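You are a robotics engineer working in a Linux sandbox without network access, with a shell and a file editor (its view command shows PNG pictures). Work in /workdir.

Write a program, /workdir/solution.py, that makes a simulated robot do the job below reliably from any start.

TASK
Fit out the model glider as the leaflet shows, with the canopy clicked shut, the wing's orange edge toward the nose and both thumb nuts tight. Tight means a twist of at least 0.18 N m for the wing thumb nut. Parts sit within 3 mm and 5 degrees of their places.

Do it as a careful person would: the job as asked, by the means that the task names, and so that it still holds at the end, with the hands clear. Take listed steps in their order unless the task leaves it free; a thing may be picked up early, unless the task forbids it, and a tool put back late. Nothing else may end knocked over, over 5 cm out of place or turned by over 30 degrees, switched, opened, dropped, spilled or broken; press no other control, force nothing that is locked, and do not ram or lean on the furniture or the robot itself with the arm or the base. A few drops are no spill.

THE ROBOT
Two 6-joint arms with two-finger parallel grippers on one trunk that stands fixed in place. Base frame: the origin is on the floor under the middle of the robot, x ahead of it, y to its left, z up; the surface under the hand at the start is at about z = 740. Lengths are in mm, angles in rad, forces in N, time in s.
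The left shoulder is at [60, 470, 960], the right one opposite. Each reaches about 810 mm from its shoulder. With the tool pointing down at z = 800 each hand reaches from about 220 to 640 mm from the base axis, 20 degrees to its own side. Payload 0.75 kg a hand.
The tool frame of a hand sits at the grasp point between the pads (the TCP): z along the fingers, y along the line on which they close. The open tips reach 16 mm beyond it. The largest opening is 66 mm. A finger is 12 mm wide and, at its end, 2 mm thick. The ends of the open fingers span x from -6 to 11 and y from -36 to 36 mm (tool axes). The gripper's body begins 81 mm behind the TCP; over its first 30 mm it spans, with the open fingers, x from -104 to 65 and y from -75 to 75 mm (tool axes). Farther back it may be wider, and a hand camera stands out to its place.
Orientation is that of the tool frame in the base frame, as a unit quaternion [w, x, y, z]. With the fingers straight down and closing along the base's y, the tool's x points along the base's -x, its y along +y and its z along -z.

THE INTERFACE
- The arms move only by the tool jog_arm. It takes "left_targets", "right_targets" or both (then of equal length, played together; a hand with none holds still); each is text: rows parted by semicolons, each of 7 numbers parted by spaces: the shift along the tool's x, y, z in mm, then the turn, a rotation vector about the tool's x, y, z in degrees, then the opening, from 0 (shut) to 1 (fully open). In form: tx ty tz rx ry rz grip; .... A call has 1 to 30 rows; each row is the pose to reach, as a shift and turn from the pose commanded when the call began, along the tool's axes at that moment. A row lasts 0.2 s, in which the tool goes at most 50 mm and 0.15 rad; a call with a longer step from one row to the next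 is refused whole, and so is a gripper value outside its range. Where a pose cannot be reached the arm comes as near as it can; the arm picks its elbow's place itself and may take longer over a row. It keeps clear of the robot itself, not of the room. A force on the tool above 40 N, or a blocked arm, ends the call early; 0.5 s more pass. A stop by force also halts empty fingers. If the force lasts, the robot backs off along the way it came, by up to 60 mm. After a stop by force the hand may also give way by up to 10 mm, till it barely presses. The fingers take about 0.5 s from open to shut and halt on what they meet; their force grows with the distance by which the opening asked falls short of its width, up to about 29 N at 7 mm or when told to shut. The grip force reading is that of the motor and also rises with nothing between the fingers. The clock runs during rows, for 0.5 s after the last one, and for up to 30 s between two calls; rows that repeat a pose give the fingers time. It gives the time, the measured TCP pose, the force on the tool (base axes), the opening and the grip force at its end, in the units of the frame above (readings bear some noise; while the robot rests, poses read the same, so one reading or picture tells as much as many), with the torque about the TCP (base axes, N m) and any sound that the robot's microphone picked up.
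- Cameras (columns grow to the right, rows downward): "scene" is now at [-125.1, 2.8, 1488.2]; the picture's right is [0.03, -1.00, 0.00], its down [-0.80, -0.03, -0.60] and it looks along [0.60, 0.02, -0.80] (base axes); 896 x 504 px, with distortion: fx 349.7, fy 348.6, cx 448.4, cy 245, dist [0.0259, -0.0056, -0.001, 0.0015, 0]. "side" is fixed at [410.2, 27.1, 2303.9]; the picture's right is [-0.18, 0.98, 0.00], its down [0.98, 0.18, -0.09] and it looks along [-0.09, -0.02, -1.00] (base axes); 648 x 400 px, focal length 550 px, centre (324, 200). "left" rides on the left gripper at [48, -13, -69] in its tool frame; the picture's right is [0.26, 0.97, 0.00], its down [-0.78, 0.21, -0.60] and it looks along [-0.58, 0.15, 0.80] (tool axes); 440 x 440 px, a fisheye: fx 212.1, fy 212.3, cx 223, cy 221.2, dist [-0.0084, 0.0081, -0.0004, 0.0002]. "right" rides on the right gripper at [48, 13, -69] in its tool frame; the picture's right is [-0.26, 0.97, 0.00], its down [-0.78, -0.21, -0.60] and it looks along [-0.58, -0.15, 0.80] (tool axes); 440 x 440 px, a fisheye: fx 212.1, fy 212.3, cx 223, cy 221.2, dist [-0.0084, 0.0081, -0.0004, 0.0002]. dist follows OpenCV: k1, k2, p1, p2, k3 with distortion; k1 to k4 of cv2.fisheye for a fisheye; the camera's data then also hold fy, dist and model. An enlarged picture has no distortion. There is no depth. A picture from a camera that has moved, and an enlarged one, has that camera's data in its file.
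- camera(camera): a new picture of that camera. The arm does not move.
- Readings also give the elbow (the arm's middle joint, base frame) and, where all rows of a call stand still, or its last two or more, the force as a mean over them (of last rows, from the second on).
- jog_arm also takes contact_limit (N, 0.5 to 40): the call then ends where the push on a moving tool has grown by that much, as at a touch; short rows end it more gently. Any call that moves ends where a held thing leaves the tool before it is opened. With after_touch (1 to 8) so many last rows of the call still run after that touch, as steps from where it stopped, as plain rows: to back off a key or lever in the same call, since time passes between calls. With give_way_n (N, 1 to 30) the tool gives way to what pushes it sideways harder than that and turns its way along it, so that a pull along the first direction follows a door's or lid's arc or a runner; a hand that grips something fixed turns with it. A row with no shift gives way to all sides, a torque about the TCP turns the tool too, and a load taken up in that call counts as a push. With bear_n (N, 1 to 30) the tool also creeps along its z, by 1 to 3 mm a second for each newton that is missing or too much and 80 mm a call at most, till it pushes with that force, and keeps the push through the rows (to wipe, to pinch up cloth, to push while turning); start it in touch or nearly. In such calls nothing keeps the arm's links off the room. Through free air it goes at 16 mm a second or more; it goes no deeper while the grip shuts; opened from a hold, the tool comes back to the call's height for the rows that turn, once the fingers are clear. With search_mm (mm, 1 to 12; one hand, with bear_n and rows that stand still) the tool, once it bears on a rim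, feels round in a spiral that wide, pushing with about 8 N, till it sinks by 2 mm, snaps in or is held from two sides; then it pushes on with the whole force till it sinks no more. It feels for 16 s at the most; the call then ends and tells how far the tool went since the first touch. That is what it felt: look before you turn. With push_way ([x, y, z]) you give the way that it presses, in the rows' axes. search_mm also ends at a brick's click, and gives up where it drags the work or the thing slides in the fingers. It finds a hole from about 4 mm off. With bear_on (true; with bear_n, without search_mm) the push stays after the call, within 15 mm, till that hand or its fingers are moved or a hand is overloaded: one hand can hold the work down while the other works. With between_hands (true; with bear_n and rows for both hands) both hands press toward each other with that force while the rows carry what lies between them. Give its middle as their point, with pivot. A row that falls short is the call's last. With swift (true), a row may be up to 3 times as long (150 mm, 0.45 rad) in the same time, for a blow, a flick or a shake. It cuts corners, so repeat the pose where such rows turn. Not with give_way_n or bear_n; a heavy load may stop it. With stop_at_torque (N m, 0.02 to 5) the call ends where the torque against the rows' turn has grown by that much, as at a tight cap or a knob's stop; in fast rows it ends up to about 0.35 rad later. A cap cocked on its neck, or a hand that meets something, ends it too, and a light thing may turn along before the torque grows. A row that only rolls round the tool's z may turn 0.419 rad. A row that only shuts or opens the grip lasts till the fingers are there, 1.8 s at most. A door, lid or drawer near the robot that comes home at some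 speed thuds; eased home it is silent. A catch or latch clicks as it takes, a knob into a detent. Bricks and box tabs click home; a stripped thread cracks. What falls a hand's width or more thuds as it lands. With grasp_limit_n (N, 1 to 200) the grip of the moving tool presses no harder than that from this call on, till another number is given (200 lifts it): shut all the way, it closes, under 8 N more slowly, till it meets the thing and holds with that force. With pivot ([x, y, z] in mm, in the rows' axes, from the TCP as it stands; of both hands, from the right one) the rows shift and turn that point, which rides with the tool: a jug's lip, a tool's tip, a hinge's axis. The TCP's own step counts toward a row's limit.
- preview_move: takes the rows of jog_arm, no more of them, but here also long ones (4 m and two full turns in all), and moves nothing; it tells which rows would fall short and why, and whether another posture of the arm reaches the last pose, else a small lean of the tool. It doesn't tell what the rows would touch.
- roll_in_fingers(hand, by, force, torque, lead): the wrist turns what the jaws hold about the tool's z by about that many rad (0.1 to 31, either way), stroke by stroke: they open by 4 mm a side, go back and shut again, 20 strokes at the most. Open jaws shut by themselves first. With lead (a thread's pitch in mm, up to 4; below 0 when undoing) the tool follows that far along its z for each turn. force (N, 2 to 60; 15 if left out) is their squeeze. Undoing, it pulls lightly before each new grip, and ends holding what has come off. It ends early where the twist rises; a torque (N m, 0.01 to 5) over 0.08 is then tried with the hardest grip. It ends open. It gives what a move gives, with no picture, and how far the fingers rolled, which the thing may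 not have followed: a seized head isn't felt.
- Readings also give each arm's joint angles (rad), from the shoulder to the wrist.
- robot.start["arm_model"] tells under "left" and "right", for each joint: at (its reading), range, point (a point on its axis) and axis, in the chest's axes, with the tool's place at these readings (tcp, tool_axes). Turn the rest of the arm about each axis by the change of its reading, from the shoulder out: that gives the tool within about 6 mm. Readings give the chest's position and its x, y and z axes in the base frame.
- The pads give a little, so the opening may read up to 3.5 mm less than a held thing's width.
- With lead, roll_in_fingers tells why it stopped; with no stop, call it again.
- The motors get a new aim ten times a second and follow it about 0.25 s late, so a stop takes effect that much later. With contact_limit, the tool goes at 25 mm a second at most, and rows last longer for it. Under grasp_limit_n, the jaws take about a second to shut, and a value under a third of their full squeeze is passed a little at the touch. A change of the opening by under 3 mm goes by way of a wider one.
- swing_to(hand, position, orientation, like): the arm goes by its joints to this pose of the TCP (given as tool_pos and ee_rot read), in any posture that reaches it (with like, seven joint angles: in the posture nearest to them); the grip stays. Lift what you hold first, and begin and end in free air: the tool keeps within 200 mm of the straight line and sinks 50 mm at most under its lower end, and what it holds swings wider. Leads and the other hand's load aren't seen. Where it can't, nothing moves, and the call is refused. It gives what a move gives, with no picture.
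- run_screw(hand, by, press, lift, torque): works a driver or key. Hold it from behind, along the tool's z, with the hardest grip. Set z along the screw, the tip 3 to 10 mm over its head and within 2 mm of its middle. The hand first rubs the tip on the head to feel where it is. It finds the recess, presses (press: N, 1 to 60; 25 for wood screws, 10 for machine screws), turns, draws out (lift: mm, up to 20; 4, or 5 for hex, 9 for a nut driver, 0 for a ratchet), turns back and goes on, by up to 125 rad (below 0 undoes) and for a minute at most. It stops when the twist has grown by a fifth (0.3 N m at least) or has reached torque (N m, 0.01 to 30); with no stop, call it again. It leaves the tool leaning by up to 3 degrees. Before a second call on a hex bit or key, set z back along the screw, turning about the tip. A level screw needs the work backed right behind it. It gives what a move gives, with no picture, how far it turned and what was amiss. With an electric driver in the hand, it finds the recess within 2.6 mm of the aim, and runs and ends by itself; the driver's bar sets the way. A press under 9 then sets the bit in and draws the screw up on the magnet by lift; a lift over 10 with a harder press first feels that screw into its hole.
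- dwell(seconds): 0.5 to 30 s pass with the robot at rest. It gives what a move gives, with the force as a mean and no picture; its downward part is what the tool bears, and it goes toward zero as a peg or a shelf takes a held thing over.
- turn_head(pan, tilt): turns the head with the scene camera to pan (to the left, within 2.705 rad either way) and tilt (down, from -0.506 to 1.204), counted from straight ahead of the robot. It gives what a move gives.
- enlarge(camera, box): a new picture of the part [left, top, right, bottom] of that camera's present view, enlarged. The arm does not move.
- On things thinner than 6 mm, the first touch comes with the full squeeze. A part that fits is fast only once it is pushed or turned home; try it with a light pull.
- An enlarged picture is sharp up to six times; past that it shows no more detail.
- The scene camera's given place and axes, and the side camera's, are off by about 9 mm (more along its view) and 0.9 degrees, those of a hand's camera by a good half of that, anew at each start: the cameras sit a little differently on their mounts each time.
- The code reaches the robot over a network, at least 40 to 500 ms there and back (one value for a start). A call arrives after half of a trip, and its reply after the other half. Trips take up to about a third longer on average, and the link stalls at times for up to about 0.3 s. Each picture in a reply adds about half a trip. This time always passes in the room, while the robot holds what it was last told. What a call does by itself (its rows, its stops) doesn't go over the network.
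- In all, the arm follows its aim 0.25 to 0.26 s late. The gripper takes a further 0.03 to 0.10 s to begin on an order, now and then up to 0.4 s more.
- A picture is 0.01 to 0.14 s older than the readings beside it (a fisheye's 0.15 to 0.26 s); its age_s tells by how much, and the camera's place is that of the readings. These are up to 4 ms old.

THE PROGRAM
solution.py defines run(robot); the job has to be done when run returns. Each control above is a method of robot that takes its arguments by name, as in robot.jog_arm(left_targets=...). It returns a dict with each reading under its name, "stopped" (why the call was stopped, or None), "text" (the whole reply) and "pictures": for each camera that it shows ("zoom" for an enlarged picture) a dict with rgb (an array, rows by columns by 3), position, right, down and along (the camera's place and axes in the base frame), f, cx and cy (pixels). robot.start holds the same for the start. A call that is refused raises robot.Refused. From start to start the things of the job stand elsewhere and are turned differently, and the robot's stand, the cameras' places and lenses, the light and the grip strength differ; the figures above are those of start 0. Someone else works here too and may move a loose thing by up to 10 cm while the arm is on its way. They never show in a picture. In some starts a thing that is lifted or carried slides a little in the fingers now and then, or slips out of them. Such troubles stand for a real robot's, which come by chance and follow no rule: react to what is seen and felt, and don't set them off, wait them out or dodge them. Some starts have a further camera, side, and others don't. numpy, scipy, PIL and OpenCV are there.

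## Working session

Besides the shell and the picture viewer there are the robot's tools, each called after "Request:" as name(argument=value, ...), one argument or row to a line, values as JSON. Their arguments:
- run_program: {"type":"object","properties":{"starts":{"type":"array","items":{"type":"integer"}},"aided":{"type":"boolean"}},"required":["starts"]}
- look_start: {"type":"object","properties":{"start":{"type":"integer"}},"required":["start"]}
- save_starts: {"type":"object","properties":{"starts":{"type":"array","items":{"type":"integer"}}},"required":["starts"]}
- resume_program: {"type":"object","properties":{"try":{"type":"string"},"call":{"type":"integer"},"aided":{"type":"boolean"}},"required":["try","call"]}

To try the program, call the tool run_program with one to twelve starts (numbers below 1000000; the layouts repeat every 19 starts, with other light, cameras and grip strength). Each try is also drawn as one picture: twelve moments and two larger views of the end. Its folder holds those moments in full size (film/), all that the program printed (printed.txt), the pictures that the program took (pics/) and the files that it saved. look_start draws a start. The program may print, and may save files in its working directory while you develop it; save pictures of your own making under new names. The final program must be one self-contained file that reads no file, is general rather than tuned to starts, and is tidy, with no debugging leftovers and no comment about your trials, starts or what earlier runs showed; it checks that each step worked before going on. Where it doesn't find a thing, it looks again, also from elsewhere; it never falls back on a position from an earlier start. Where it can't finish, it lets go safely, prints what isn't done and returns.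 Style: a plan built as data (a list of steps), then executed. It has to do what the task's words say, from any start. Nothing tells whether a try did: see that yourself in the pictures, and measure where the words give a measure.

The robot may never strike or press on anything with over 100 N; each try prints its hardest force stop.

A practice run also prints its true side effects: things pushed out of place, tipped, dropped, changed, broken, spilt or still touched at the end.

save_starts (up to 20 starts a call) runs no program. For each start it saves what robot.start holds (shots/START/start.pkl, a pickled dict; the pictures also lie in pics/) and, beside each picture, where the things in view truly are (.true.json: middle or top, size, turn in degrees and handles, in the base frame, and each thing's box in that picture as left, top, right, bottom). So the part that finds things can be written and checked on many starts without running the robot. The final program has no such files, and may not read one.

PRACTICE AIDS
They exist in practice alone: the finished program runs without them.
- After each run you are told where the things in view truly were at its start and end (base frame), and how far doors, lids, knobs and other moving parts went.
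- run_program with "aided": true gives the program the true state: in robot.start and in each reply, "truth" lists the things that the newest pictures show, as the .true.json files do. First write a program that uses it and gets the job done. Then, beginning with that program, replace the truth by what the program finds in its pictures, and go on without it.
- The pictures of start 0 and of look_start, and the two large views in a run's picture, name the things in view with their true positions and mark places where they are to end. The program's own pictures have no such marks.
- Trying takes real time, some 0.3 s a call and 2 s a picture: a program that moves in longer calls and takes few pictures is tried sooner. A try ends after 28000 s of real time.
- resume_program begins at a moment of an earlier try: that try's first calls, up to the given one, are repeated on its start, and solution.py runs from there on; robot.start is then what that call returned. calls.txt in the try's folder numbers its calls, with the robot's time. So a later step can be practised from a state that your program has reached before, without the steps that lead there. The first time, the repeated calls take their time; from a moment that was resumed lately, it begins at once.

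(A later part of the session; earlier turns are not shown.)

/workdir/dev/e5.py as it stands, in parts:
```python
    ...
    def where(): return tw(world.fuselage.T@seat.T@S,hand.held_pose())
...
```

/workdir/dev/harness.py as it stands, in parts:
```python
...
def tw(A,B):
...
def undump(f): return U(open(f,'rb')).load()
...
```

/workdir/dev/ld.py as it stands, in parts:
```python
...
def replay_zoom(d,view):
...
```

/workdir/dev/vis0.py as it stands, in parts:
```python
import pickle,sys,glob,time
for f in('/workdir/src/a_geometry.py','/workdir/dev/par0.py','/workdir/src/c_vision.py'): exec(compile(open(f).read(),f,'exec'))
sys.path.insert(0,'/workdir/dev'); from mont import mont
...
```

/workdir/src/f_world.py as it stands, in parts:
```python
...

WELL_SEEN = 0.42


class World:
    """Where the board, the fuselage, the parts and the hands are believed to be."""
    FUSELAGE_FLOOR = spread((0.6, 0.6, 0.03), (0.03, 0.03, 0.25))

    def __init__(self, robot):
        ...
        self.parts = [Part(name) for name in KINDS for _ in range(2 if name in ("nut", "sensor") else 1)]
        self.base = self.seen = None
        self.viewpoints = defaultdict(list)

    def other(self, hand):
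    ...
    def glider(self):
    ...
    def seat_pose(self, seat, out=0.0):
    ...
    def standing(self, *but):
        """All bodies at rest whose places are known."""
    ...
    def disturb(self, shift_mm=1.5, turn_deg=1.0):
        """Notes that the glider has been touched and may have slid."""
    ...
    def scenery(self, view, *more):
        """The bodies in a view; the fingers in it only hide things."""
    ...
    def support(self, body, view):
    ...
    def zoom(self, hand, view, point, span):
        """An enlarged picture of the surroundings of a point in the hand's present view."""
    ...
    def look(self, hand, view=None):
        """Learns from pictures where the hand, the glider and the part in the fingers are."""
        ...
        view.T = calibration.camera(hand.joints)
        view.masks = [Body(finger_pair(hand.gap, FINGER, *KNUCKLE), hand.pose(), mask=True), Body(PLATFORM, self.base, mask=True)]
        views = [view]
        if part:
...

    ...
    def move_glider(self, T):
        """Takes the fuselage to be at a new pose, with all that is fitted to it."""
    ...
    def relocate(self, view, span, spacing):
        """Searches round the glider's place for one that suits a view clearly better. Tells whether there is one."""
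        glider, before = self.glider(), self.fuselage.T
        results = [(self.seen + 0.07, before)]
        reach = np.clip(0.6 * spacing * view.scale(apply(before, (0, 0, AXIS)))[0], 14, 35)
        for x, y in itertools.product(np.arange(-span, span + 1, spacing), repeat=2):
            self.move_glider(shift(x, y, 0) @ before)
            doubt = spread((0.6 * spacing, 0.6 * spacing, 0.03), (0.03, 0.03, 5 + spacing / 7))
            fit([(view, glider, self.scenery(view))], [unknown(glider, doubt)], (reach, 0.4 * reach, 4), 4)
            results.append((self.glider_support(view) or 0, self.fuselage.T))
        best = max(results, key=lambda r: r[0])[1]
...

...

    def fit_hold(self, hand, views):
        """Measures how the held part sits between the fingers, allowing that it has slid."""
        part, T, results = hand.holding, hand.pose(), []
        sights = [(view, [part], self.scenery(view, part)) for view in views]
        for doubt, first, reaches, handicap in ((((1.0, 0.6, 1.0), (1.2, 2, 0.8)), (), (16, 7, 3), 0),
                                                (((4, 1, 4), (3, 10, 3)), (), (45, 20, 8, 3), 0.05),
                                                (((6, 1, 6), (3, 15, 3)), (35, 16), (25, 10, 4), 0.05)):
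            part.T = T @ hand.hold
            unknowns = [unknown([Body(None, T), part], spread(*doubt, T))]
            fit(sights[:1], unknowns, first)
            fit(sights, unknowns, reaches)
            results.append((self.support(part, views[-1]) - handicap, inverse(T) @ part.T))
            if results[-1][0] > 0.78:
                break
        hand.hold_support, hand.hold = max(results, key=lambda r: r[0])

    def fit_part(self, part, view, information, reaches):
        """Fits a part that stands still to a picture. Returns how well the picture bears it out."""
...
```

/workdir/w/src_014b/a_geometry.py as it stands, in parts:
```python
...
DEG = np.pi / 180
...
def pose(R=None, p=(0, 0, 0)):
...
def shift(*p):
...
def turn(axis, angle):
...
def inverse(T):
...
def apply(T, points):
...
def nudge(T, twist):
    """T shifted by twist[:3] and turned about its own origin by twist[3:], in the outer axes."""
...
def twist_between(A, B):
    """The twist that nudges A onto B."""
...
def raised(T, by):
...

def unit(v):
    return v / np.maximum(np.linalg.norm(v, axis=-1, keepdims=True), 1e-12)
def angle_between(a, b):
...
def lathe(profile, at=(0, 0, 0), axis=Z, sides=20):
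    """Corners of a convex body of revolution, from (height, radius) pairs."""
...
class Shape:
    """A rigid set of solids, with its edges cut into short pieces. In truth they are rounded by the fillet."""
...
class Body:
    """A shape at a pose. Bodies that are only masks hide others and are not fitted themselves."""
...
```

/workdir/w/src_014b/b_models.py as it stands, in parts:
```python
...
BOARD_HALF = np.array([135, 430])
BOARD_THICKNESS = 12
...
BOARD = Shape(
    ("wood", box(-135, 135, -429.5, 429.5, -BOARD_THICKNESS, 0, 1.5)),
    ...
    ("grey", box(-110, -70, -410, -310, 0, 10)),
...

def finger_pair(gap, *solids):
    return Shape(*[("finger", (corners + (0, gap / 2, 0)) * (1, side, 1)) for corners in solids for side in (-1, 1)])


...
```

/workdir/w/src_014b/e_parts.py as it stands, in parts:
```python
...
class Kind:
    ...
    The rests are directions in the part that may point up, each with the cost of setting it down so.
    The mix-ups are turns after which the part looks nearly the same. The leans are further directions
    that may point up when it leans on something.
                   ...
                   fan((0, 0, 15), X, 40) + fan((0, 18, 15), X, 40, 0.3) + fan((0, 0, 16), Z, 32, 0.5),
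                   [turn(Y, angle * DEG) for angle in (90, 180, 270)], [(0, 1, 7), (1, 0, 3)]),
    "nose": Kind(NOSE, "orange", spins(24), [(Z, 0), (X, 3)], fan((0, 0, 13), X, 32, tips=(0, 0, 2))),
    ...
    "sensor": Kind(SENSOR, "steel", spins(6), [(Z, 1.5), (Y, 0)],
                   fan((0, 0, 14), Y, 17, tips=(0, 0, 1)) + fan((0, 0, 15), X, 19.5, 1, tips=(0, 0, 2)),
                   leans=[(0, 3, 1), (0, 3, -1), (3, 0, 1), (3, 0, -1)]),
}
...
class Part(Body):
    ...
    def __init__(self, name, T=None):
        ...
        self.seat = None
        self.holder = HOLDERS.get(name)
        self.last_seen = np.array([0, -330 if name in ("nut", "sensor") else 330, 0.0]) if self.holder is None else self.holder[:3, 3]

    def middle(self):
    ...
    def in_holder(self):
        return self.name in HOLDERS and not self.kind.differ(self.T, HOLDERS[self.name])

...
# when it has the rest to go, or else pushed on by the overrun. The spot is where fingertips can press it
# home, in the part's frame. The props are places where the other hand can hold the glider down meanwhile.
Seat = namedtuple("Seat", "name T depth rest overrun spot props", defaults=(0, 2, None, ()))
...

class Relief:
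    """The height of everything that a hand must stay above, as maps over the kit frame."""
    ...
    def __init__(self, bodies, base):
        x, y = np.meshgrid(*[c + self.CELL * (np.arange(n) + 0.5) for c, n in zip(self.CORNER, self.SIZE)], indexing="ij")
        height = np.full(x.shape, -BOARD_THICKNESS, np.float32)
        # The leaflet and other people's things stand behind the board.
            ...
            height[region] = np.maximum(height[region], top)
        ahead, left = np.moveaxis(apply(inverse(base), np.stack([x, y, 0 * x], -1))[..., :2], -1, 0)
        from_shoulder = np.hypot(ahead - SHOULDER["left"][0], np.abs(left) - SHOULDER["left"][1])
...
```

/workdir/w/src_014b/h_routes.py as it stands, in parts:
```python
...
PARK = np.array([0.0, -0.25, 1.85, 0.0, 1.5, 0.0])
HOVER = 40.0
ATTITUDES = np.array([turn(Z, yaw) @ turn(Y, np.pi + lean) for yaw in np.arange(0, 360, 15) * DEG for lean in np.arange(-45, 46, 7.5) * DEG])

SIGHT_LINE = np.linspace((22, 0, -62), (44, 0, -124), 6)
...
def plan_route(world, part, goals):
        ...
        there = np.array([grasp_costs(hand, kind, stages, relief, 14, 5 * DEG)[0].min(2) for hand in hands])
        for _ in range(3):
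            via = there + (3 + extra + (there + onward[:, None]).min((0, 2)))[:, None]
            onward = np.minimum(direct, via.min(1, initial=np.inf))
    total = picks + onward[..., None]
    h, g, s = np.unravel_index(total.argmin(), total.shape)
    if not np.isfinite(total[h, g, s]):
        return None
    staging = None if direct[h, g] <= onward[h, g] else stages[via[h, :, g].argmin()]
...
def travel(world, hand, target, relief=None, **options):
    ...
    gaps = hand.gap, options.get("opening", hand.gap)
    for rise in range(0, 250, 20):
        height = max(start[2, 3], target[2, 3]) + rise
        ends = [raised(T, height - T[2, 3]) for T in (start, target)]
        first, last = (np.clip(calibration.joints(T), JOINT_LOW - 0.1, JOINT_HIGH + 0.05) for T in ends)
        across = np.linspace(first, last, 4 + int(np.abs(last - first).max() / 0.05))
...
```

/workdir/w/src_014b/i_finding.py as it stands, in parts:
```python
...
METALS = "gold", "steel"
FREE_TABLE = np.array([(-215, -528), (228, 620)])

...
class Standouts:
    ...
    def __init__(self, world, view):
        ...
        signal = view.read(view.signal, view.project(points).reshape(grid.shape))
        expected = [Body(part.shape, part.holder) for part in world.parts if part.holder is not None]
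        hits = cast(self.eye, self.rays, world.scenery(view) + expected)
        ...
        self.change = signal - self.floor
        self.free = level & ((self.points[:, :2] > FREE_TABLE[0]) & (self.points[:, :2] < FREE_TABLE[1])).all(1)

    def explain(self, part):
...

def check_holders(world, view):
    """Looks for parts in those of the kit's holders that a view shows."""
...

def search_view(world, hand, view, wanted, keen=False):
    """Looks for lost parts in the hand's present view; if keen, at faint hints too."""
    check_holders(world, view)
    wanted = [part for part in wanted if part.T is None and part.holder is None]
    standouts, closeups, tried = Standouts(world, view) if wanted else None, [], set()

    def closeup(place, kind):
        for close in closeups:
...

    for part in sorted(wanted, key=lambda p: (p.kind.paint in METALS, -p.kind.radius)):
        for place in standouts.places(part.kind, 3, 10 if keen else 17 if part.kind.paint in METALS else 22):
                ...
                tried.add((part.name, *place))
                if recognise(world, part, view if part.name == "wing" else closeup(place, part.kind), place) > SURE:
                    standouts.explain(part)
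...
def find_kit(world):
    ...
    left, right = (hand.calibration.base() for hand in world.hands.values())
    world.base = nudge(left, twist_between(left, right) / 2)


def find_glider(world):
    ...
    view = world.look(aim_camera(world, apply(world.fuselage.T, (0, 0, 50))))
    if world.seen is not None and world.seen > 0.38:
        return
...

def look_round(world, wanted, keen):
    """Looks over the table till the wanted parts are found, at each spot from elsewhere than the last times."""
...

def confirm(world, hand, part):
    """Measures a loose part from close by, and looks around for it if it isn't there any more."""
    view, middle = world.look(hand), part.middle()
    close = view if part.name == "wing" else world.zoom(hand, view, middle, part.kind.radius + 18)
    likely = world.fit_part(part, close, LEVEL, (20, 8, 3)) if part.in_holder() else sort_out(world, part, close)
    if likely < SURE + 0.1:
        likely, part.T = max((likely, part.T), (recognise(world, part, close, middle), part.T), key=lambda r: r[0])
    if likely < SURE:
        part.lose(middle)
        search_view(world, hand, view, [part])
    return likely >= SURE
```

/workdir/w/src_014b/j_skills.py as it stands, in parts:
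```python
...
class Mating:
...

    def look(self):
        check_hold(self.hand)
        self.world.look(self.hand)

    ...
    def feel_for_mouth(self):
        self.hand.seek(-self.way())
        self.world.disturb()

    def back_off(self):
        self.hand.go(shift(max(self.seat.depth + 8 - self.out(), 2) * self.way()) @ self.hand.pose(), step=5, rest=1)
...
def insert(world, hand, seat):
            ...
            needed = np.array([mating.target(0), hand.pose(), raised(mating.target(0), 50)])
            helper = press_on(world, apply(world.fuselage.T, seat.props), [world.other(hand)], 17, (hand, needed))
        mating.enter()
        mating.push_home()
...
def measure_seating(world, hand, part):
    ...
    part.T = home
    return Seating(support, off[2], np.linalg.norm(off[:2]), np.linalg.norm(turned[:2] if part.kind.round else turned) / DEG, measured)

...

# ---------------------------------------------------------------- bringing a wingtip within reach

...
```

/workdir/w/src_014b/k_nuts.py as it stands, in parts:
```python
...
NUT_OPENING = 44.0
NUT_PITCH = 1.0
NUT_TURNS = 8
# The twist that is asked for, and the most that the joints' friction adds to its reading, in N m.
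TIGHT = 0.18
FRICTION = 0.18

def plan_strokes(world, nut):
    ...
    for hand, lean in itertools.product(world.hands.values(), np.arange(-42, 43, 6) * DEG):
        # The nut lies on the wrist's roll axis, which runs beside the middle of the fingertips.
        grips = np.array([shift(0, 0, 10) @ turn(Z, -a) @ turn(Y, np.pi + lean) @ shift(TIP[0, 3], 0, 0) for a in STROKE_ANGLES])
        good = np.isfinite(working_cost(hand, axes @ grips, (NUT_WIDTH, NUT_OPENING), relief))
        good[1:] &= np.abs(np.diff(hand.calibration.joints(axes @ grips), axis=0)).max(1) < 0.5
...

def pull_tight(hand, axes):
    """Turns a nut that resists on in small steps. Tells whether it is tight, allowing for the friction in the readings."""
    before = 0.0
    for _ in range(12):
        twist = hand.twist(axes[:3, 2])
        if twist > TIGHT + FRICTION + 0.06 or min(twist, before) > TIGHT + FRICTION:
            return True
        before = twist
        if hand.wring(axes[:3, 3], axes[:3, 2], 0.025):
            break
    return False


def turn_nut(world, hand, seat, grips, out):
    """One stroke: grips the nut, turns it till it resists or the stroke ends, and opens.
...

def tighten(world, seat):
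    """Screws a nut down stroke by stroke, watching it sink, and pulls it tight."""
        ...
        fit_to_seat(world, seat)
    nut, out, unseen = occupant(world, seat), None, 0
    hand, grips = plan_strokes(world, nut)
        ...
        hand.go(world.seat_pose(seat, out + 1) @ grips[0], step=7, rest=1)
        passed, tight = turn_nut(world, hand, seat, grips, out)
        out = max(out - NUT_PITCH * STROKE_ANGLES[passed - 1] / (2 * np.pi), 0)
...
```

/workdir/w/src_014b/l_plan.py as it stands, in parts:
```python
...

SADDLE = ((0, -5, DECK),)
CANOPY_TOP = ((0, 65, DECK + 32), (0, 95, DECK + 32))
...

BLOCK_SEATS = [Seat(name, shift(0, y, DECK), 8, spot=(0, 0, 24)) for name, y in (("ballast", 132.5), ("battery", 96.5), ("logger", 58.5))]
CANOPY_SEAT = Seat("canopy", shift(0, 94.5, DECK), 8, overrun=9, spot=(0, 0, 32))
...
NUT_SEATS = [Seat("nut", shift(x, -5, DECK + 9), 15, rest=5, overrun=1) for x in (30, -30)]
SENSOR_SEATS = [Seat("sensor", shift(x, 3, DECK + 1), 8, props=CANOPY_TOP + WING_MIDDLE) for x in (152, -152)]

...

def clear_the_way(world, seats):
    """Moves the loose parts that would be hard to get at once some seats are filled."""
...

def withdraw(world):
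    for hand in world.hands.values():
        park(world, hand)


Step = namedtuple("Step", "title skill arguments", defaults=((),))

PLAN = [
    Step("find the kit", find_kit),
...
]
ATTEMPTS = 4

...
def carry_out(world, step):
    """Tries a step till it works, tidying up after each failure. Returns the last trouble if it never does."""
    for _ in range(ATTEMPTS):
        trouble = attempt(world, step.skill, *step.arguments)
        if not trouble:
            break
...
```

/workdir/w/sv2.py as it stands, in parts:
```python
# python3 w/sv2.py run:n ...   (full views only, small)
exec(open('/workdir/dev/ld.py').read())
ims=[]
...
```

View /workdir/w/m.png

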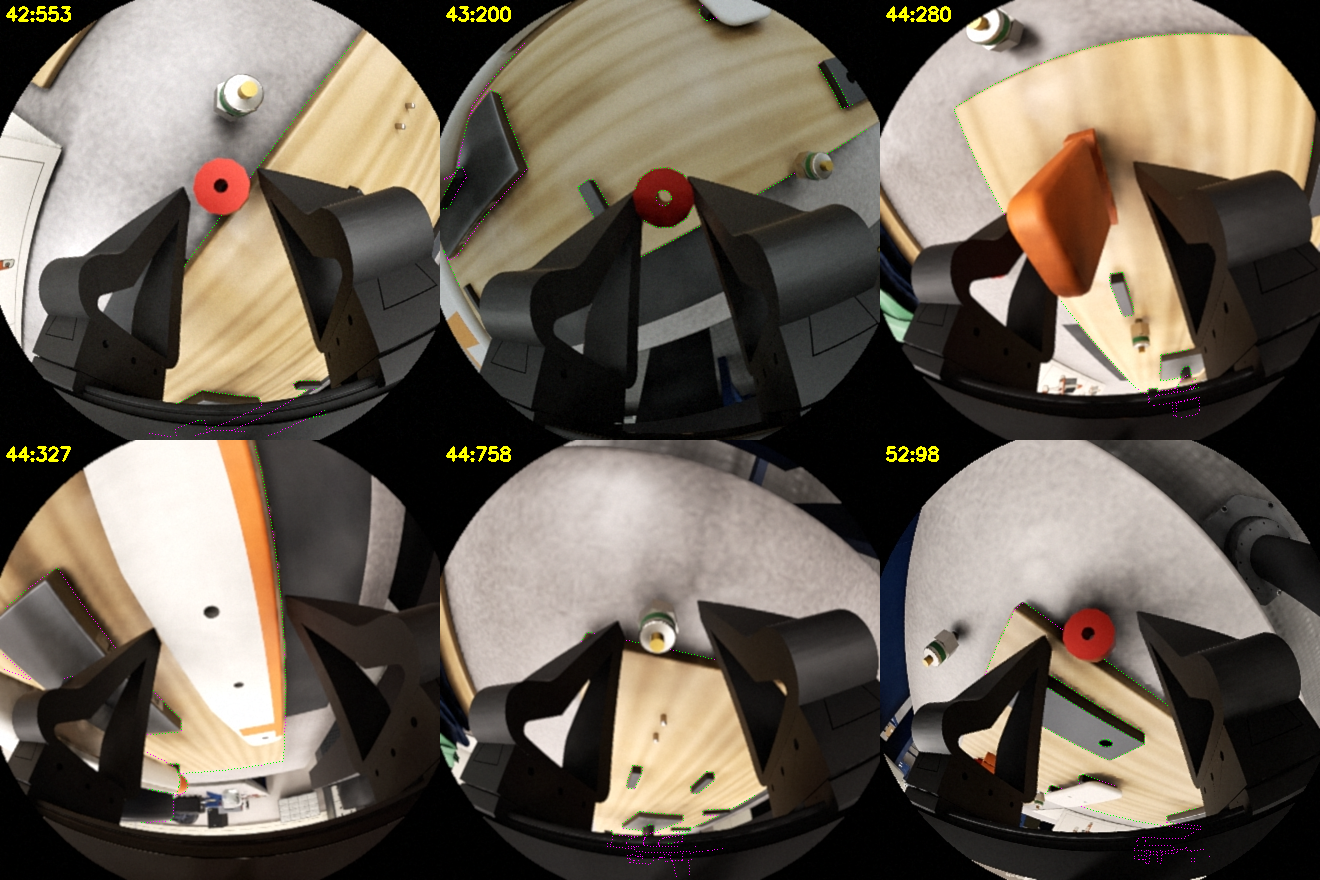

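```bash
cd /workdir; python3 - <<'E'
s=open('src/b_models.py').read()
s=s.replace('''

def finger_pair(''','''PALM = Shape(("finger", frustum((-40, -30, -130, 130, -57), (-40, -30, -130, 130, -130))))


def finger_pair(''').replace("-81))\n\nPALM","-81))\nPALM")
open('src/b_models.py','w').write(s)
s=open('src/f_world.py').read()
s=s.replace('''        view.masks = [Body(finger_pair(hand.gap, FINGER, *KNUCKLE), hand.pose(), mask=True), Body(PLATFORM, self.base, mask=True)]
''','''        view.masks = [Body(shape, hand.pose(), mask=True) for shape in (finger_pair(hand.gap, FINGER, *KNUCKLE), PALM)]
        view.masks.append(Body(PLATFORM, self.base, mask=True))
''')
open('src/f_world.py','w').write(s)
E
sed -n '/^FINGER =/,/^def finger_pair/p' src/b_models.py
cat > w/t2.py <<'E'
exec(open('/workdir/dev/ld.py').read())
d='/workdir/runs/014_start55'
w,side,view=undump(d+'/ck/look0227.pkl'); h=w.hands[side]; replay_zoom(d,view)
gs=World.glider_support
def g(s,v):
    r=gs(s,v); print(tw(shift(10,0,0),s.fuselage.T)[[0,1,5]],r,sum(len(Edges(v,b,s.scenery(v)).uv) for b in s.glider())); return r
World.glider_support=g
w.look(h,view)
E
python3 w/t2.py
```

```text
FINGER = frustum((-1.3, 8.6, 0, 1.6, 16), (-20.4, 18.5, 5.2, 24, -35))
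KNUCKLE = frustum((-20.5, 18.6, 5.1, 24.1, -34), (-30, 32, 6, 29, -48)), frustum((-30, 32, 6, 29, -48), (-27, 27, 7, 29, -81))
PALM = Shape(("finger", frustum((-40, -30, -130, 130, -57), (-40, -30, -130, 130, -130))))


def finger_pair(gap, *solids):
[ 0.4   0.18 -0.48] 0.04796112918825422 206
[-14.58 -17.29   0.17] 0.07482589841403513 241
[-13.15   1.77  -1.9 ] 0.05134507538138109 210
[-13.    18.    -2.22] 0.12330904401816435 212
[ -1.42 -17.11  -1.12] 0.09802224589827607 238
[ 0.77  0.08 -0.28] 0.04943251893929446 206
[ 1.76 15.86  1.52] 0.07438566303635326 205
[ 14.89 -19.06   0.44] 0.12161511990385726 229
[16.34  0.35 -0.36] 0.05978448258416795 127
[16.44 15.75 -0.32] 0.039401761917326056 147
[-12.87  18.31  -2.09] 0.12708537226634167 211
```

```bash
cd /workdir; python3 - <<'E'
s=open('src/f_world.py').read()
s=s.replace('''        reach = np.clip(0.6 * spacing * view.scale(apply(before, (0, 0, AXIS)))[0], 14, 35)
''','')
s=s.replace('''            doubt = spread((0.6 * spacing, 0.6 * spacing, 0.03), (0.03, 0.03, 5 + spacing / 7))
            fit([(view, glider, self.scenery(view))], [unknown(glider, doubt)], (reach, 0.4 * reach, 4), 4)
''','''            doubt = spread((0.6 * spacing, 0.6 * spacing, 0.03), (0.03, 0.03, 3 + spacing / 5))
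            fit([(view, glider, self.scenery(view))], [unknown(glider, doubt)], (40, 20, 8, 3), 6)
''')
open('src/f_world.py','w').write(s)
E
python3 w/t2.py; python3 w/t1.py
```

```text
[ 0.4   0.18 -0.48] 0.04796112918825422 206
[-19.05 -21.14  -1.86] 0.13530092685505932 232
[-13.6    1.93  -2.14] 0.05330198668906839 211
[-14.75  17.17  -3.25] 0.12586762587968034 207
[  3.68 -18.42  -2.55] 0.48084702753137254 230
[ 2.61  2.17 -3.42] 0.24275003056262873 209
[ 3.5  16.05 -3.39] 0.2035596780875981 225
[  4.12 -18.44  -2.37] 0.4815825822044901 229
[20.12  0.08 -1.9 ] 0.09839097130630561 143
[11.89 15.76  1.02] 0.14998699253465042 244
[  3.48 -18.36  -2.67] 0.4742089316076271 230
55 228 before [ 0.31  0.49 -0.14] old [ 4.26  2.01 -2.63] 0.24 new [  3.48 -18.36  -2.67] 0.47 3.8s
55 236 before [ 4.26  2.01 -2.63] old [ 1.5  -5.92 -3.66] 0.37 new [  2.64 -18.37  -2.89] 0.48 3.2sTraceback (most recent call last):
  File "/workdir/w/t1.py", line 8, in <module>
    print(run,n,'before',tw(shift(10,0,0),f0)[[0,1,5]],'old',tw(shift(10,0,0),w0.fuselage.T)[[0,1,5]],round(w0.seen,2),'new',tw(shift(10,0,0),w.fuselage.T)[[0,1,5]],round(w.seen,2),'%.1fs'%(time.time()-t))
                                                                                                                                                                     ~~~~~^^^^^^^^^^
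TypeError: type NoneType doesn't define __round__ method
```

```bash
cd /workdir; python3 - <<'E'
def edit(f,*pairs):
    s=open(f).read()
    for a,b in pairs:
        if isinstance(a,tuple):
            i=s.index(a[0]); j=s.index(a[1],i+1) if a[1] else len(s); s=s[:i]+b+s[j:]
        else:
            assert s.count(a)==1,(f,a,s.count(a)); s=s.replace(a,b)
    open(f,'w').write(s)
open('dev/ed.py','w').write('''def edit(f,*pairs):
    s=open(f).read()
    for a,b in pairs:
        if isinstance(a,tuple):
            i=s.index(a[0]); j=s.index(a[1],i+1) if a[1] else len(s); s=s[:i]+b+s[j:]
        else:
            assert s.count(a)==1,(f,a,s.count(a)); s=s.replace(a,b)
    open(f,'w').write(s)
''')
edit('src/a_geometry.py',('''def unit(v):''','''def levelled(T):
    """The pose on the board that has the place and the heading of another."""
    return shift(*T[:2, 3], 0) @ turn(Z, np.arctan2(T[1, 0], T[0, 0]))


def unit(v):'''))
edit('src/f_world.py',
('results = [(self.seen + 0.07, before)]','results = [(max((self.seen or 0) + 0.07, 0.36), before)]'),
('''        self.base = self.seen = None
''','''        self.base = self.seen = self.glider_home = None
'''),
(('    def fit_hold(self','    def fit_part(self'),'''    def fit_hold(self, hand, views):
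        """Measures how the held part sits between the fingers, allowing that it has slid."""
        part, T, results = hand.holding, hand.pose(), []
        sights = [(view, [part], self.scenery(view, part)) for view in views]
        for slid, doubt, first, reaches, handicap in HOLD_TRIES:
            part.T = T @ shift(slid, 0, 0) @ hand.hold
            unknowns = [unknown([Body(None, T), part], spread(*doubt, T))]
            fit(sights[:1], unknowns, first)
            fit(sights, unknowns, reaches)
            results.append((np.mean([self.support(part, view) for view in views]) - handicap, inverse(T) @ part.T))
            if results[-1][0] > 0.76:
                break
        hand.hold_support, hand.hold = max(results, key=lambda r: r[0])

'''),
('''WELL_SEEN = 0.42
''','''WELL_SEEN = 0.42
# Fits of a held part: how far it starts out slid, its doubt, the reaches in the wide and in all views, and a handicap.
HOLD_TRIES = [(0, ((1.0, 0.6, 1.0), (1.2, 2, 0.8)), (), (16, 7, 3), 0),
              (0, ((4, 1, 4), (3, 10, 3)), (), (45, 20, 8, 3), 0.05),
              *[(slid, ((6, 1, 6), (3, 15, 3)), (35, 16), (25, 10, 4), 0.05) for slid in (0, -15, 15)]]
'''))
edit('src/e_parts.py',
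('''[turn(Y, angle * DEG) for angle in (90, 180, 270)], [(0, 1, 7), (1, 0, 3)]),''',
 '''[turn(Y, angle * DEG) for angle in (90, 180, 270)] + [shift(0, 18, 0), shift(0, -18, 0)], [(0, 1, 7), (1, 0, 3)]),'''),
('''+ fan((0, 0, 15), X, 19.5, 1, tips=(0, 0, 2)),
''','''+ fan((0, 0, 15), X, 19.5, 2, tips=(0, 0, 2))
                   + fan((0, 0, 18), Z, 36, 2, tips=(0, 0, 3)),
'''),
('The mix-ups are turns after which','The mix-ups are moves after which'),
('''        self.holder = HOLDERS.get(name)
''','''        self.holder = HOLDERS.get(name)
        self.expected = name in HOLDERS
'''),
('''        return self.name in HOLDERS and not self.kind.differ(self.T, HOLDERS[self.name])''','''        return self.holder is not None and not self.kind.differ(self.T, self.holder)'''),
('''class Relief:''','''def surroundings(x, y):
    """The height to keep above at places round the board."""
    behind = x - BOARD_HALF[0]
    zones = [
        # The leaflet stands behind the board, between other people's things.
        ((behind > 70) & (np.abs(y - 28) < 270), np.minimum(1.5 * behind - 85, 270)),
        (behind > np.where(y < 0, 110, 175), 75),
        # Higher benches with tall things on them flank the table.
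        ((y < -545) | (y > 745), 112),
        ((y < -635) | (y < -562) & (np.abs(x + 140) < 45), 285)]
    return np.max([np.where(zone, top, -BOARD_THICKNESS) for zone, top in zones], axis=0)


class Relief:'''),
(('        height = np.full(x.shape, -BOARD','        ahead, left ='),'''        height = surroundings(x, y).astype(np.float32)
'''))
edit('src/h_routes.py',
('''    total = picks + onward[..., None]
''','''    # As a last resort the part is moved anyhow, to where it may lie better.
    total = picks + np.minimum(onward, 30)[..., None]
'''),
(('    for rise in range(0, 250, 20):','        first, last ='),'''    lowest, highest = sorted((start[2, 3], target[2, 3]))
    for height in np.arange(max(lowest, 60), highest + 250, 20):
        ends = [raised(T, max(height - T[2, 3], 0)) for T in (start, target)]
'''))
edit('src/i_finding.py',
('FREE_TABLE = np.array([(-215, -528), (228, 620)])','FREE_TABLE = np.array([(-215, -528), (300, 620)])'),
('for part in world.parts if part.holder is not None]','for part in world.parts if part.expected]'),
('''        self.free = level & ((self.points[:, :2] > FREE_TABLE[0]) & (self.points[:, :2] < FREE_TABLE[1])).all(1)
''','''        places = self.points[:, :2]
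        self.free = level & ((places > FREE_TABLE[0]) & (places < FREE_TABLE[1])).all(1) & (surroundings(*(places - (8, 0)).T) < 0)
'''),
(('def check_holders(','def search_view('),'''def try_holder(world, part, view):
    """Fits a part where its holder keeps it. Returns how likely it is there."""
    part.T = part.holder
    return world.fit_part(part, view, LEVEL, (np.clip(6 * view.scale(part.middle())[0], 10, 20), 6, 3)) * has_paint(world, part, view)


def check_holders(world, view):
    """Looks for missing parts in those of the kit's holders that a view shows."""
    for part in world.parts:
        if part.T is None and part.holder is not None and view.faces(apply(part.holder, part.kind.centre), 30)[0]:
            part.expected = False
            if try_holder(world, part, view) < SURE:
                part.T = None


def closeup(world, hand, view, place, span):
    """An enlarged picture of all that lies within a span round a place; the view itself if that is too wide for one."""
    return view if view.scale(place)[0] * span > 120 else world.zoom(hand, view, place, span)


'''),
('''part.T is None and part.holder is None]''','''part.T is None and not part.expected]'''),
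(('    def closeup(place, kind):','    for part in sorted(wanted'),'''    def view_of(place, kind):
        for close in closeups:
            if close.faces(lathe([(10, kind.radius + 8)], place, sides=8)).all():
                return close
        close = closeup(world, hand, view, place, kind.radius + 30)
        closeups.extend([close] * (close is not view))
        return close

'''),
('view if part.name == "wing" else closeup(place, part.kind), place)','view_of(place, part.kind), place)'),
('''    world.base = nudge(left, twist_between(left, right) / 2)
''','''    world.base = nudge(left, twist_between(left, right) / 2)
    world.glider_home = world.fuselage.T
'''),
(('    if world.seen is not None and world.seen > 0.38:','def look_round('),'''    if (world.seen or 0) < 0.36:
        if not world.relocate(view, 105, 35):
            raise Trouble("can't find the glider")
        world.disturb(3, 2)


'''),
(('def confirm(',None),'''def confirm(world, hand, part):
    """Measures a loose part from close by, and looks around for it if it isn't there any more."""
    view, middle = world.look(hand), part.middle()
    close = closeup(world, hand, view, middle, part.kind.radius + 18)
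    results = [] if part.in_holder() else [(sort_out(world, part, close), part.T)]
    if part.holder is not None and np.linalg.norm(apply(part.holder, part.kind.centre) - middle) < 60:
        results.append((try_holder(world, part, close) + 0.04, part.T))
    if max(likely for likely, _ in results) < 0.62:
        results.append((recognise(world, part, close, middle) - 0.04, part.T))
    likely, part.T = max(results, key=lambda r: r[0])
    if likely < SURE:
        part.lose(middle)
        search_view(world, hand, view, [part])
    return likely >= SURE
'''))
E
grep -h "\] confirm" runs/014*/log.txt | awk '{print $4, $5, $NF}' | python3 -c "
import sys,collections
d=collections.defaultdict(list)
for l in sys.stdin:
    a=l.split(); d[a[0]].append(a[2])
for k,v in d.items(): print(k,' '.join(sorted(v)))"; grep -h -B0 "hold" runs/014*/log.txt | wc -l
```

```text
ballast 0.56 0.63 0.63 0.63 0.64 0.67 0.71 0.72 0.77 0.82
battery 0.6 0.71 0.73 0.73 0.73 0.73 0.79 0.79 0.83 0.9
logger 0.63 0.65 0.66 0.69 0.7 0.73 0.74 0.76 0.76 0.76
canopy 0.52 0.66 0.73 0.74 0.78 0.81 0.86 0.86 0.87 0.88 0.89 0.9 0.9 11s 8s 9s
nose 0.84 0.87 0.89 0.89 0.9 0.92 4s 5s 5s 5s
tailplane 0.81 0.82 0.83 0.83 0.85 0.87
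fin 0.64 0.68 0.69 0.72 0.72 0.74
wing 0.77 0.77 0.79 0.84 0.85 0.86 0.88 0.88 0.9
nut 0.61 0.63 0.65 0.66 0.67 0.71 0.71 0.73 0.74 0.74 0.77 0.77 0.78 0.79 0.79 0.8 0.81 0.82 0.84 0.85 5s False
sensor 0.5 0.5 0.5 0.51 0.52 0.54 0.54 0.56 0.56 0.56 0.57 0.64 0.67 0.7 4s
915
```

```bash
cd /workdir; python3 - <<'E'
exec(open('dev/ed.py').read())
edit('src/h_routes.py',
('''    total = picks + np.minimum(onward, 30)[..., None]
''','''    total = picks + np.minimum(onward, LAST_RESORT + direct.min())[..., None]
'''),
('''HOVER = 40.0
''','''HOVER = 40.0
LAST_RESORT = 30
'''))
edit('src/j_skills.py',
('''    def look(self):
        check_hold(self.hand)
''','''    def tilt(self):
        return angle_between((self.hand.held_pose() @ inverse(self.alike))[:3, 2], self.way())

    def look(self):
        check_hold(self.hand)
'''),
('''        for _ in range(3):
            start = self.out()
''','''        for _ in range(3):
            if self.tilt() > 4 * DEG:
                hand.go(self.target(self.out() + 1), step=2, free=False, rest=1)
                self.world.disturb()
                self.look()
            start = self.out()
'''),
('''            self.world.disturb()
            self.look()
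            if self.out() < seat.rest + 1.3''','''            self.world.disturb(2.5)
            self.look()
            if self.out() < seat.rest + 1.3'''),
('''            helper = press_on(world, apply(world.fuselage.T, seat.props), [world.other(hand)], 17, (hand, needed))
''','''            spots = apply(world.fuselage.T, [(0, along, 0) for along in seat.props])
            spots[:, 2] = floors(world, spots, DECK + 40)
            helper = press_on(world, spots, [world.other(hand)], 17, (hand, needed))
'''),
('''    return Seating(support, off[2]''','''    return Seating(min(support, world.seen or 1), off[2]'''),
(('# ---------------------------------------------------------------- bringing a wingtip',None),'''def put_aside(world, part, relief):
    """Tries once to move a loose part to a spot on the board that is free in a relief."""
    spots, costs = staging_poses(part.kind, relief)
    route = plan_route(world, part, spots)
    if route and pick_up(world, part, route):
        set_down(world, route.hand, plan_place(route.hand, spots, costs, relief))


def clear_the_way(world, to_come):
    """Moves the loose nuts and sensors that would be hard to get at once some bodies are in place."""
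    def pick_cost(part, relief):
        return min(grasp_costs(hand, part.kind, part.T[None], relief, 10)[0].min() for hand in world.hands.values())

    for part in [p for p in world.parts if p.name in ("nut", "sensor") and not p.seat]:
        for _ in range(4):
            find_parts(world, [part])
            later = Relief(world.standing(part) + to_come, world.base)
            if pick_cost(part, later) <= pick_cost(part, world.relief(part)) + 1.5:
                break
            put_aside(world, part, later)


# ---------------------------------------------------------------- sliding the glider on its stand

# Fingers astride the canopy, on the widest line of the hull.
HULL_GRIPS = np.array([shift(0, along, AXIS - 3) @ turn(Z, yaw * DEG) @ turn(Y, np.pi + lean * DEG)
                       for along in (60, 90, 120) for yaw in (90, 270) for lean in np.arange(-45, 46, 7.5)])
HULL_WIDTH = 47.6
STAND_RIM = skin(frustum((-55, 55, -80, 120, 2), (-55, 55, -80, 120, 3)), 8) + TIP[:3, 3]
# How far from its shoulder a hand can turn a nut while upright, and set a sensor in with ease.
NUT_REACH, SENSOR_REACH = 545, 630


def slide_path(start, goal):
    return np.array([nudge(start, twist_between(start, goal) * share) for share in np.linspace(0, 1, 9)])


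def plan_slide(world, goal, relief):
    """The cost, the hand and the grip with which to slide the glider to a pose."""
    hands = list(world.hands.values())
    costs = np.array([working_cost(hand, world.fuselage.T @ HULL_GRIPS, FULL_GAP, relief) + strain(hand, goal @ HULL_GRIPS)
                      for hand in hands]) + HULL_GRIPS[:, 1, 3] / 100
    number, grip = np.unravel_index(costs.argmin(), costs.shape)
    return costs.min(), hands[number], HULL_GRIPS[grip]


def slide_glider(world, goal):
    """Grips the hull and slides the glider over the board to about a pose."""
    cost, hand, grip = plan_slide(world, goal, world.relief())
    if not np.isfinite(cost):
        raise Trouble("no hand can slide the glider")
    make_way_for(world, hand)
    travel(world, hand, raised(world.fuselage.T @ grip, 60), opening=FULL_GAP, rest=1)
    world.look(hand)
    hand.go(world.fuselage.T @ grip, step=7, rest=1)
    hand.settle(world.fuselage.T @ grip, within=1.5, tries=2)
    hand.grip(0)
    if not HULL_WIDTH - 5 < hand.gap < HULL_WIDTH + 3:
        raise Trouble("the fingers missed the hull")
    grip, aim = inverse(world.fuselage.T) @ hand.pose(), goal
    for _ in range(3):
        hand.go(*(slide_path(world.fuselage.T, aim)[1:] @ grip), step=5, free=False, rest=1)
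        world.move_glider(levelled(hand.pose() @ inverse(grip)))
        world.disturb(4, 3)
        world.look(hand)
        grip = shift(0, 0, grip[2, 3] - hand.pose()[2, 3]) @ inverse(world.fuselage.T) @ hand.pose()
        miss = twist_between(world.fuselage.T, goal)
        if np.linalg.norm(miss[:3]) < 10 and abs(miss[5]) < 5 * DEG:
            break
        aim = nudge(goal, np.clip(miss, -0.3, 0.3) * (0, 0, 0, 0, 0, 1) + np.clip(miss, -25, 25) * (1, 1, 0, 0, 0, 0))
    hand.relax()
    hand.grip(FULL_GAP)
    hand.go(raised(hand.pose(), 60), step=10)
    world.disturb(2, 1)
    find_glider(world)


def handiest_place(world, nut_seats, sensor_seats):
    """The pose of the glider at which one hand can best get at some seats, counting the bother of sliding it there."""
    loose = [part.middle() for part in world.parts if part.T is not None and not part.seat]
    shoulders = apply(world.base, list(SHOULDER.values()))
    distant = np.linalg.norm(shoulders - np.mean(loose, axis=0), axis=1)

    def cost(T):
        over = [(np.linalg.norm((T @ seat.T)[:2, 3] - shoulders[:, :2], axis=1) - reach) / 30
                for seats, reach in ((nut_seats, NUT_REACH), (sensor_seats, SENSOR_REACH)) for seat in seats]
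        return ((np.clip(over, 0, None) ** 2).sum(0) + 2 * (distant > distant.min())).min()

    here, fixtures, relief = world.fuselage.T, Relief([world.board], world.base), world.relief()
    options = [(cost(here), here)]
    for x, y, yaw in itertools.product((0, -10, -20), range(-150, 151, 30), range(-24, 25, 12)):
        T = shift(x, y, 0) @ world.glider_home @ turn(Z, yaw * DEG)
        if fixtures.above(slide_path(here, T)[2:], STAND_RIM, 0).min() > 0:
            options.append((cost(T) + 1.5 + abs(y) / 150 + abs(yaw) / 40, T))
    return next(T for _, T in sorted(options, key=lambda o: o[0]) if T is here or np.isfinite(plan_slide(world, T, relief)[0]))


def bring_within_reach(world, nut_seats, sensor_seats):
    """Slides the glider toward one hand if some seats are too far from both."""
    goal = handiest_place(world, nut_seats, sensor_seats)
    if goal is not world.fuselage.T:
        clear_the_way(world, [Body(body.shape, goal @ inverse(world.fuselage.T) @ body.T) for body in world.glider()])
        slide_glider(world, goal)


def put_glider_back(world):
    """Slides the glider back if it doesn't stand about where it stood at first."""
    def astray():
        miss = twist_between(world.fuselage.T, world.glider_home)
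        return np.linalg.norm(miss[:3]) > 25 or abs(miss[5]) > 14 * DEG

    if astray():
        slide_glider(world, world.glider_home)
    if astray():
        raise Trouble("the glider isn't back in its place")
'''))
edit('src/e_parts.py',('The props are places where the other hand can hold the glider down meanwhile.','The props are places along the fuselage where the other hand can hold it down meanwhile.'))
edit('src/k_nuts.py',
('''NUT_PITCH = 1.0
''','''NUT_PITCH = 1.0
# The fingertips reach down to this height on the nut, which lies between their middle and the wrist's roll axis.
NUT_GRIP_HEIGHT = 7.0
NUT_GRIP_OFFSET = 2.0
'''),
(('        # The nut lies on the wrist','        good = np.isfinite'),'''        grips = np.array([shift(0, 0, NUT_GRIP_HEIGHT + 3) @ turn(Z, -a) @ turn(Y, np.pi + lean) @ shift(NUT_GRIP_OFFSET, 0, 3)
                          for a in STROKE_ANGLES])
'''),
(('def pull_tight(','def turn_nut('),'''def pull_tight(hand, axes):
    """Turns a nut that resists on in small steps. Tells whether it is tight, allowing for the friction in the readings."""
    twists = [0.0, 0.0]
    for _ in range(30):
        twists.append(hand.twist(axes[:3, 2]))
        if max(twists[-1] - 0.055, np.mean(twists[-3:])) > TIGHT + FRICTION:
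            return True
        if hand.gap < hand.held_gap - 2 or hand.wring(axes[:3, 3], axes[:3, 2], 0.025):
            break
    return False


'''),
('FRICTION = 0.18','FRICTION = 0.205'),
(('def turn_nut(','def tighten('),'''def turn_nut(world, hand, seat, grips, out, snug):
    """One stroke: grips the nut, turns it till it resists or the stroke ends, and opens.

    A snug nut has resisted before. Returns how many of the stroke's poses were passed, whether
    the nut is snug and whether it is tight.
    """
    axes = world.seat_pose(seat, out)
    hand.settle(axes @ grips[0], unit((axes @ grips[0])[:3, 1]), 1.0, 3)
    hand.grip(0)
    if not NUT_WIDTH - 5 < hand.gap < NUT_WIDTH + 3:
        raise Trouble("the fingers missed the nut")
    hand.held_gap, path = hand.gap, hand.calibration.joints(axes @ grips)
    path += hand.joints - path[0]
    if not snug:
        snug = bool(hand.follow(path[1:], step=7 if out > 1.2 else 3, free=False, stop_at_torque=0.15)) or hand.twist(Z) > 0.26
    tight = snug and pull_tight(hand, axes @ shift(0, 0, 10))
    snug = snug and (hand.twist(Z) > 0.26 or hand.gap < hand.held_gap - 2)
    passed = np.abs(path - hand.joints).max(1).argmin() + 1
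    hand.grip(NUT_OPENING)
    world.disturb()
    return passed, snug, tight


'''),
('    nut, out, unseen = occupant(world, seat), None, 0','    nut, out, unseen, snug = occupant(world, seat), None, 0, False'),
('passed, tight = turn_nut(world, hand, seat, grips, out)','passed, snug, tight = turn_nut(world, hand, seat, grips, out, snug)'))
edit('src/l_plan.py',
(('SADDLE = ','BLOCK_SEATS'),'''SADDLE = (-5,)
CANOPY_TOP = (65, 95)

'''),
('props=CANOPY_TOP + WING_MIDDLE','props=CANOPY_TOP + SADDLE'),
(('def clear_the_way(','def withdraw('),'''def make_room_for(world, *seats):
    clear_the_way(world, [Body(KINDS[seat.name].shape, world.seat_pose(seat)) for seat in seats])


def refit_blocks(world):
    """Takes off a canopy that wouldn't shut and sees to the blocks under it."""
    canopy = next(part for part in world.parts if part.name == "canopy")
    if canopy.seat:
        return
    for _ in range(3):
        if canopy.T is not None and canopy.middle()[2] > AXIS:
            put_aside(world, canopy, world.relief(canopy))
    for seat in BLOCK_SEATS:
        fit_to_seat(world, seat)


def check_canopy(world):
    """Shuts the canopy again if it has been heard to spring open."""
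    if not canopy_is_shut(world):
        fit_to_seat(world, CANOPY_SEAT)


'''),
(('Step = namedtuple','ATTEMPTS = 4'),'''# The remedy is run before a step is tried again.
Step = namedtuple("Step", "title skill arguments remedy", defaults=((), None))

PLAN = [
    Step("find the kit", find_kit),
    Step("see where the parts lie", survey),
    *[Step(f"put the {seat.name} in its pocket", fit_to_seat, (seat,)) for seat in BLOCK_SEATS],
    Step("click the canopy shut", fit_to_seat, (CANOPY_SEAT,), refit_blocks),
    Step("push the nose onto its peg", fit_to_seat, (NOSE_SEAT,)),
    Step("see that the canopy is still shut", check_canopy, (), refit_blocks),
    Step("make room for tail and wing", make_room_for, (TAILPLANE_SEAT, FIN_SEAT, WING_SEAT)),
    Step("put the tailplane on its pins", fit_to_seat, (TAILPLANE_SEAT,)),
    Step("push the fin on", fit_to_seat, (FIN_SEAT,)),
    Step("put the wing on its studs", fit_to_seat, (WING_SEAT,)),
    Step("bring the far wing within reach", bring_within_reach, (NUT_SEATS[:1], SENSOR_SEATS[:1])),
    Step("put the far thumb nut on", fit_to_seat, (NUT_SEATS[0],)),
    Step("tighten the far thumb nut", tighten, (NUT_SEATS[0],)),
    Step("put the near thumb nut on", fit_to_seat, (NUT_SEATS[1],)),
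    Step("tighten the near thumb nut", tighten, (NUT_SEATS[1],)),
    Step("put the far wingtip sensor in", fit_to_seat, (SENSOR_SEATS[0],)),
    Step("put the near wingtip sensor in", fit_to_seat, (SENSOR_SEATS[1],)),
    Step("put the glider back where it stood", put_glider_back),
    *[Step(f"see that the {seat.name} has stayed in place", fit_to_seat, (seat,))
      for seat in (NOSE_SEAT, CANOPY_SEAT, FIN_SEAT, *SENSOR_SEATS)],
    Step("take the hands clear", withdraw),
]
'''),
('''def withdraw(world):
    for hand in world.hands.values():
        park(world, hand)
''','''def withdraw(world):
    """Opens the hands, putting down what they hold, and takes them clear of the work."""
    for hand in world.hands.values():
        if hand.holding:
            set_down(world, hand)
        if hand.calibration:
            park(world, hand)
'''),
('''    for _ in range(ATTEMPTS):
        trouble = attempt(world, step.skill, *step.arguments)
''','''    for number in range(ATTEMPTS):
        if number and step.remedy and attempt(world, step.remedy):
            attempt(world, recover)
        trouble = attempt(world, step.skill, *step.arguments)
'''))
E
cat w/p1.py | head -30; cat w/q4.py
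```

```text
exec(open('/workdir/dev/ld.py').read())
# route costs in all layouts, from true (level) poses
SEQ=BLOCK_SEATS+[CANOPY_SEAT,NOSE_SEAT,TAILPLANE_SEAT,FIN_SEAT,WING_SEAT]+NUT_SEATS+SENSOR_SEATS
class R: pass
def setup(K):
    r=R(); r.start=pickle.load(open(f'/workdir/shots/{K}/start.pkl','rb')); w=World(r); w.base=shift(-true_board(K))
    for s,h in w.hands.items(): h.calibration=Calibration(s,w.base,inverse(TIP)@h.given_mount)
    for t in true_parts(K):
        p=[p for p in w.parts if p.name==t.name and p.T is None][0]; p.T=t.T
        if t.tilt>45: p.T=p.kind.resting(-Z if t.tilt>150 else Y if p.name=='sensor' else X,0.4,*t.middle()[:2],0 if (np.abs(t.middle()[:2])<BOARD_HALF).all() else -12)
    for p in w.parts:
        if p.T is None: p.T=HOLDERS[p.name]
    return w
if __name__=='__main__':
  for K in map(int,sys.argv[1:]):
    w=setup(K); out=[]; t0=time.time()
    for seat in SEQ:
        loose=[p for p in w.parts if p.name==seat.name and not p.seat]
        rs=[(plan_route(w,p,w.seat_pose(seat,seat.rest)[None]),p) for p in loose]
        r,p=min(rs,key=lambda r:r[0].cost if r[0] else 1e9)
        out.append('%s:%s'%(seat.name[:3],'NONE%s'%p.middle()[:2].round() if r is None else '%.1f%s%s'%(r.cost,r.hand.side[0],'*'*(r.staging is not None))))
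        p.T,p.seat=w.seat_pose(seat),seat
        if seat.name=='nut':
            h,g=plan_strokes(w,p); out[-1]+='(%s %d/%d)'%(h.side[0],(len(g)-1)*7.5,round(angle_between(g[0][:3,2],-Z)/DEG))
    print(K,' '.join(out),'%.0fs'%(time.time()-t0),flush=True)
exec(open('/workdir/dev/ld.py').read())
def last_world(run,title):
    for f in sorted(glob.glob(f'/workdir/runs/{run}/ck/step*.pkl'))[::-1]:
        w,t=undump(f)
        if title in t: return w
def why(w,part,seat):
    relief,kind=w.relief(part),part.kind
    print(part.name,part.middle().round(),'up',part.T[2,:3].round(2),'axis',part.T[:3,2].round(2),'base',apply(inverse(w.base),part.middle()).round())
    for hand in w.hands.values():
        c,H=grasp_costs(hand,kind,part.T[None],relief,10); g=grasp_costs(hand,kind,w.seat_pose(seat,seat.rest)[None],relief,6)[0]
        H=H.reshape(-1,4,4); ok=(H[:,2,2]<-0.3)&(np.abs(H[:,2,1])<np.sin(27*DEG)); st=strain(hand,H[ok]); room=relief.clearance(H[ok][np.isfinite(st)],(17,27)) if np.isfinite(st).any() else [-99]
        print('  ',hand.side,'pick',c.min().round(2),np.isfinite(c).sum(),'goal',g.min().round(2),'reachable',np.isfinite(st).sum(),'best room',np.max(room).round(1))
    r=plan_route(w,part,w.seat_pose(seat,seat.rest)[None]); print('   route',r and (r.cost,r.hand.side,r.pick[:3,2],r.grasp.width,None if r.staging is None else (r.staging[:3,3],r.staging[2,:3])))
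if __name__=='__main__':
  for run,title,name,seat in (('014_start38','near wingtip','sensor',SENSOR_SEATS[1]),('014_start55','near wingtip','sensor',SENSOR_SEATS[1]),('014_start49','near wingtip','sensor',SENSOR_SEATS[1]),('014_start52','far wingtip sensor','sensor',SENSOR_SEATS[0])):
    w=last_world(run,title); print(run)
    for p in w.parts:
        if p.name==name and not p.seat and p.T is not None: why(w,p,seat)
  for run,name,seat in (('014_start48','nut',NUT_SEATS[1]),('014_start40','canopy',CANOPY_SEAT),('014_start52','canopy',CANOPY_SEAT)):
    w=undump(sorted(glob.glob(f'/workdir/runs/{run}/ck/seen*.pkl'))[-1])[0]; print(run)
    for p in w.parts:
        if p.name==name and not p.seat and p.T is not None: why(w,p,seat)
```

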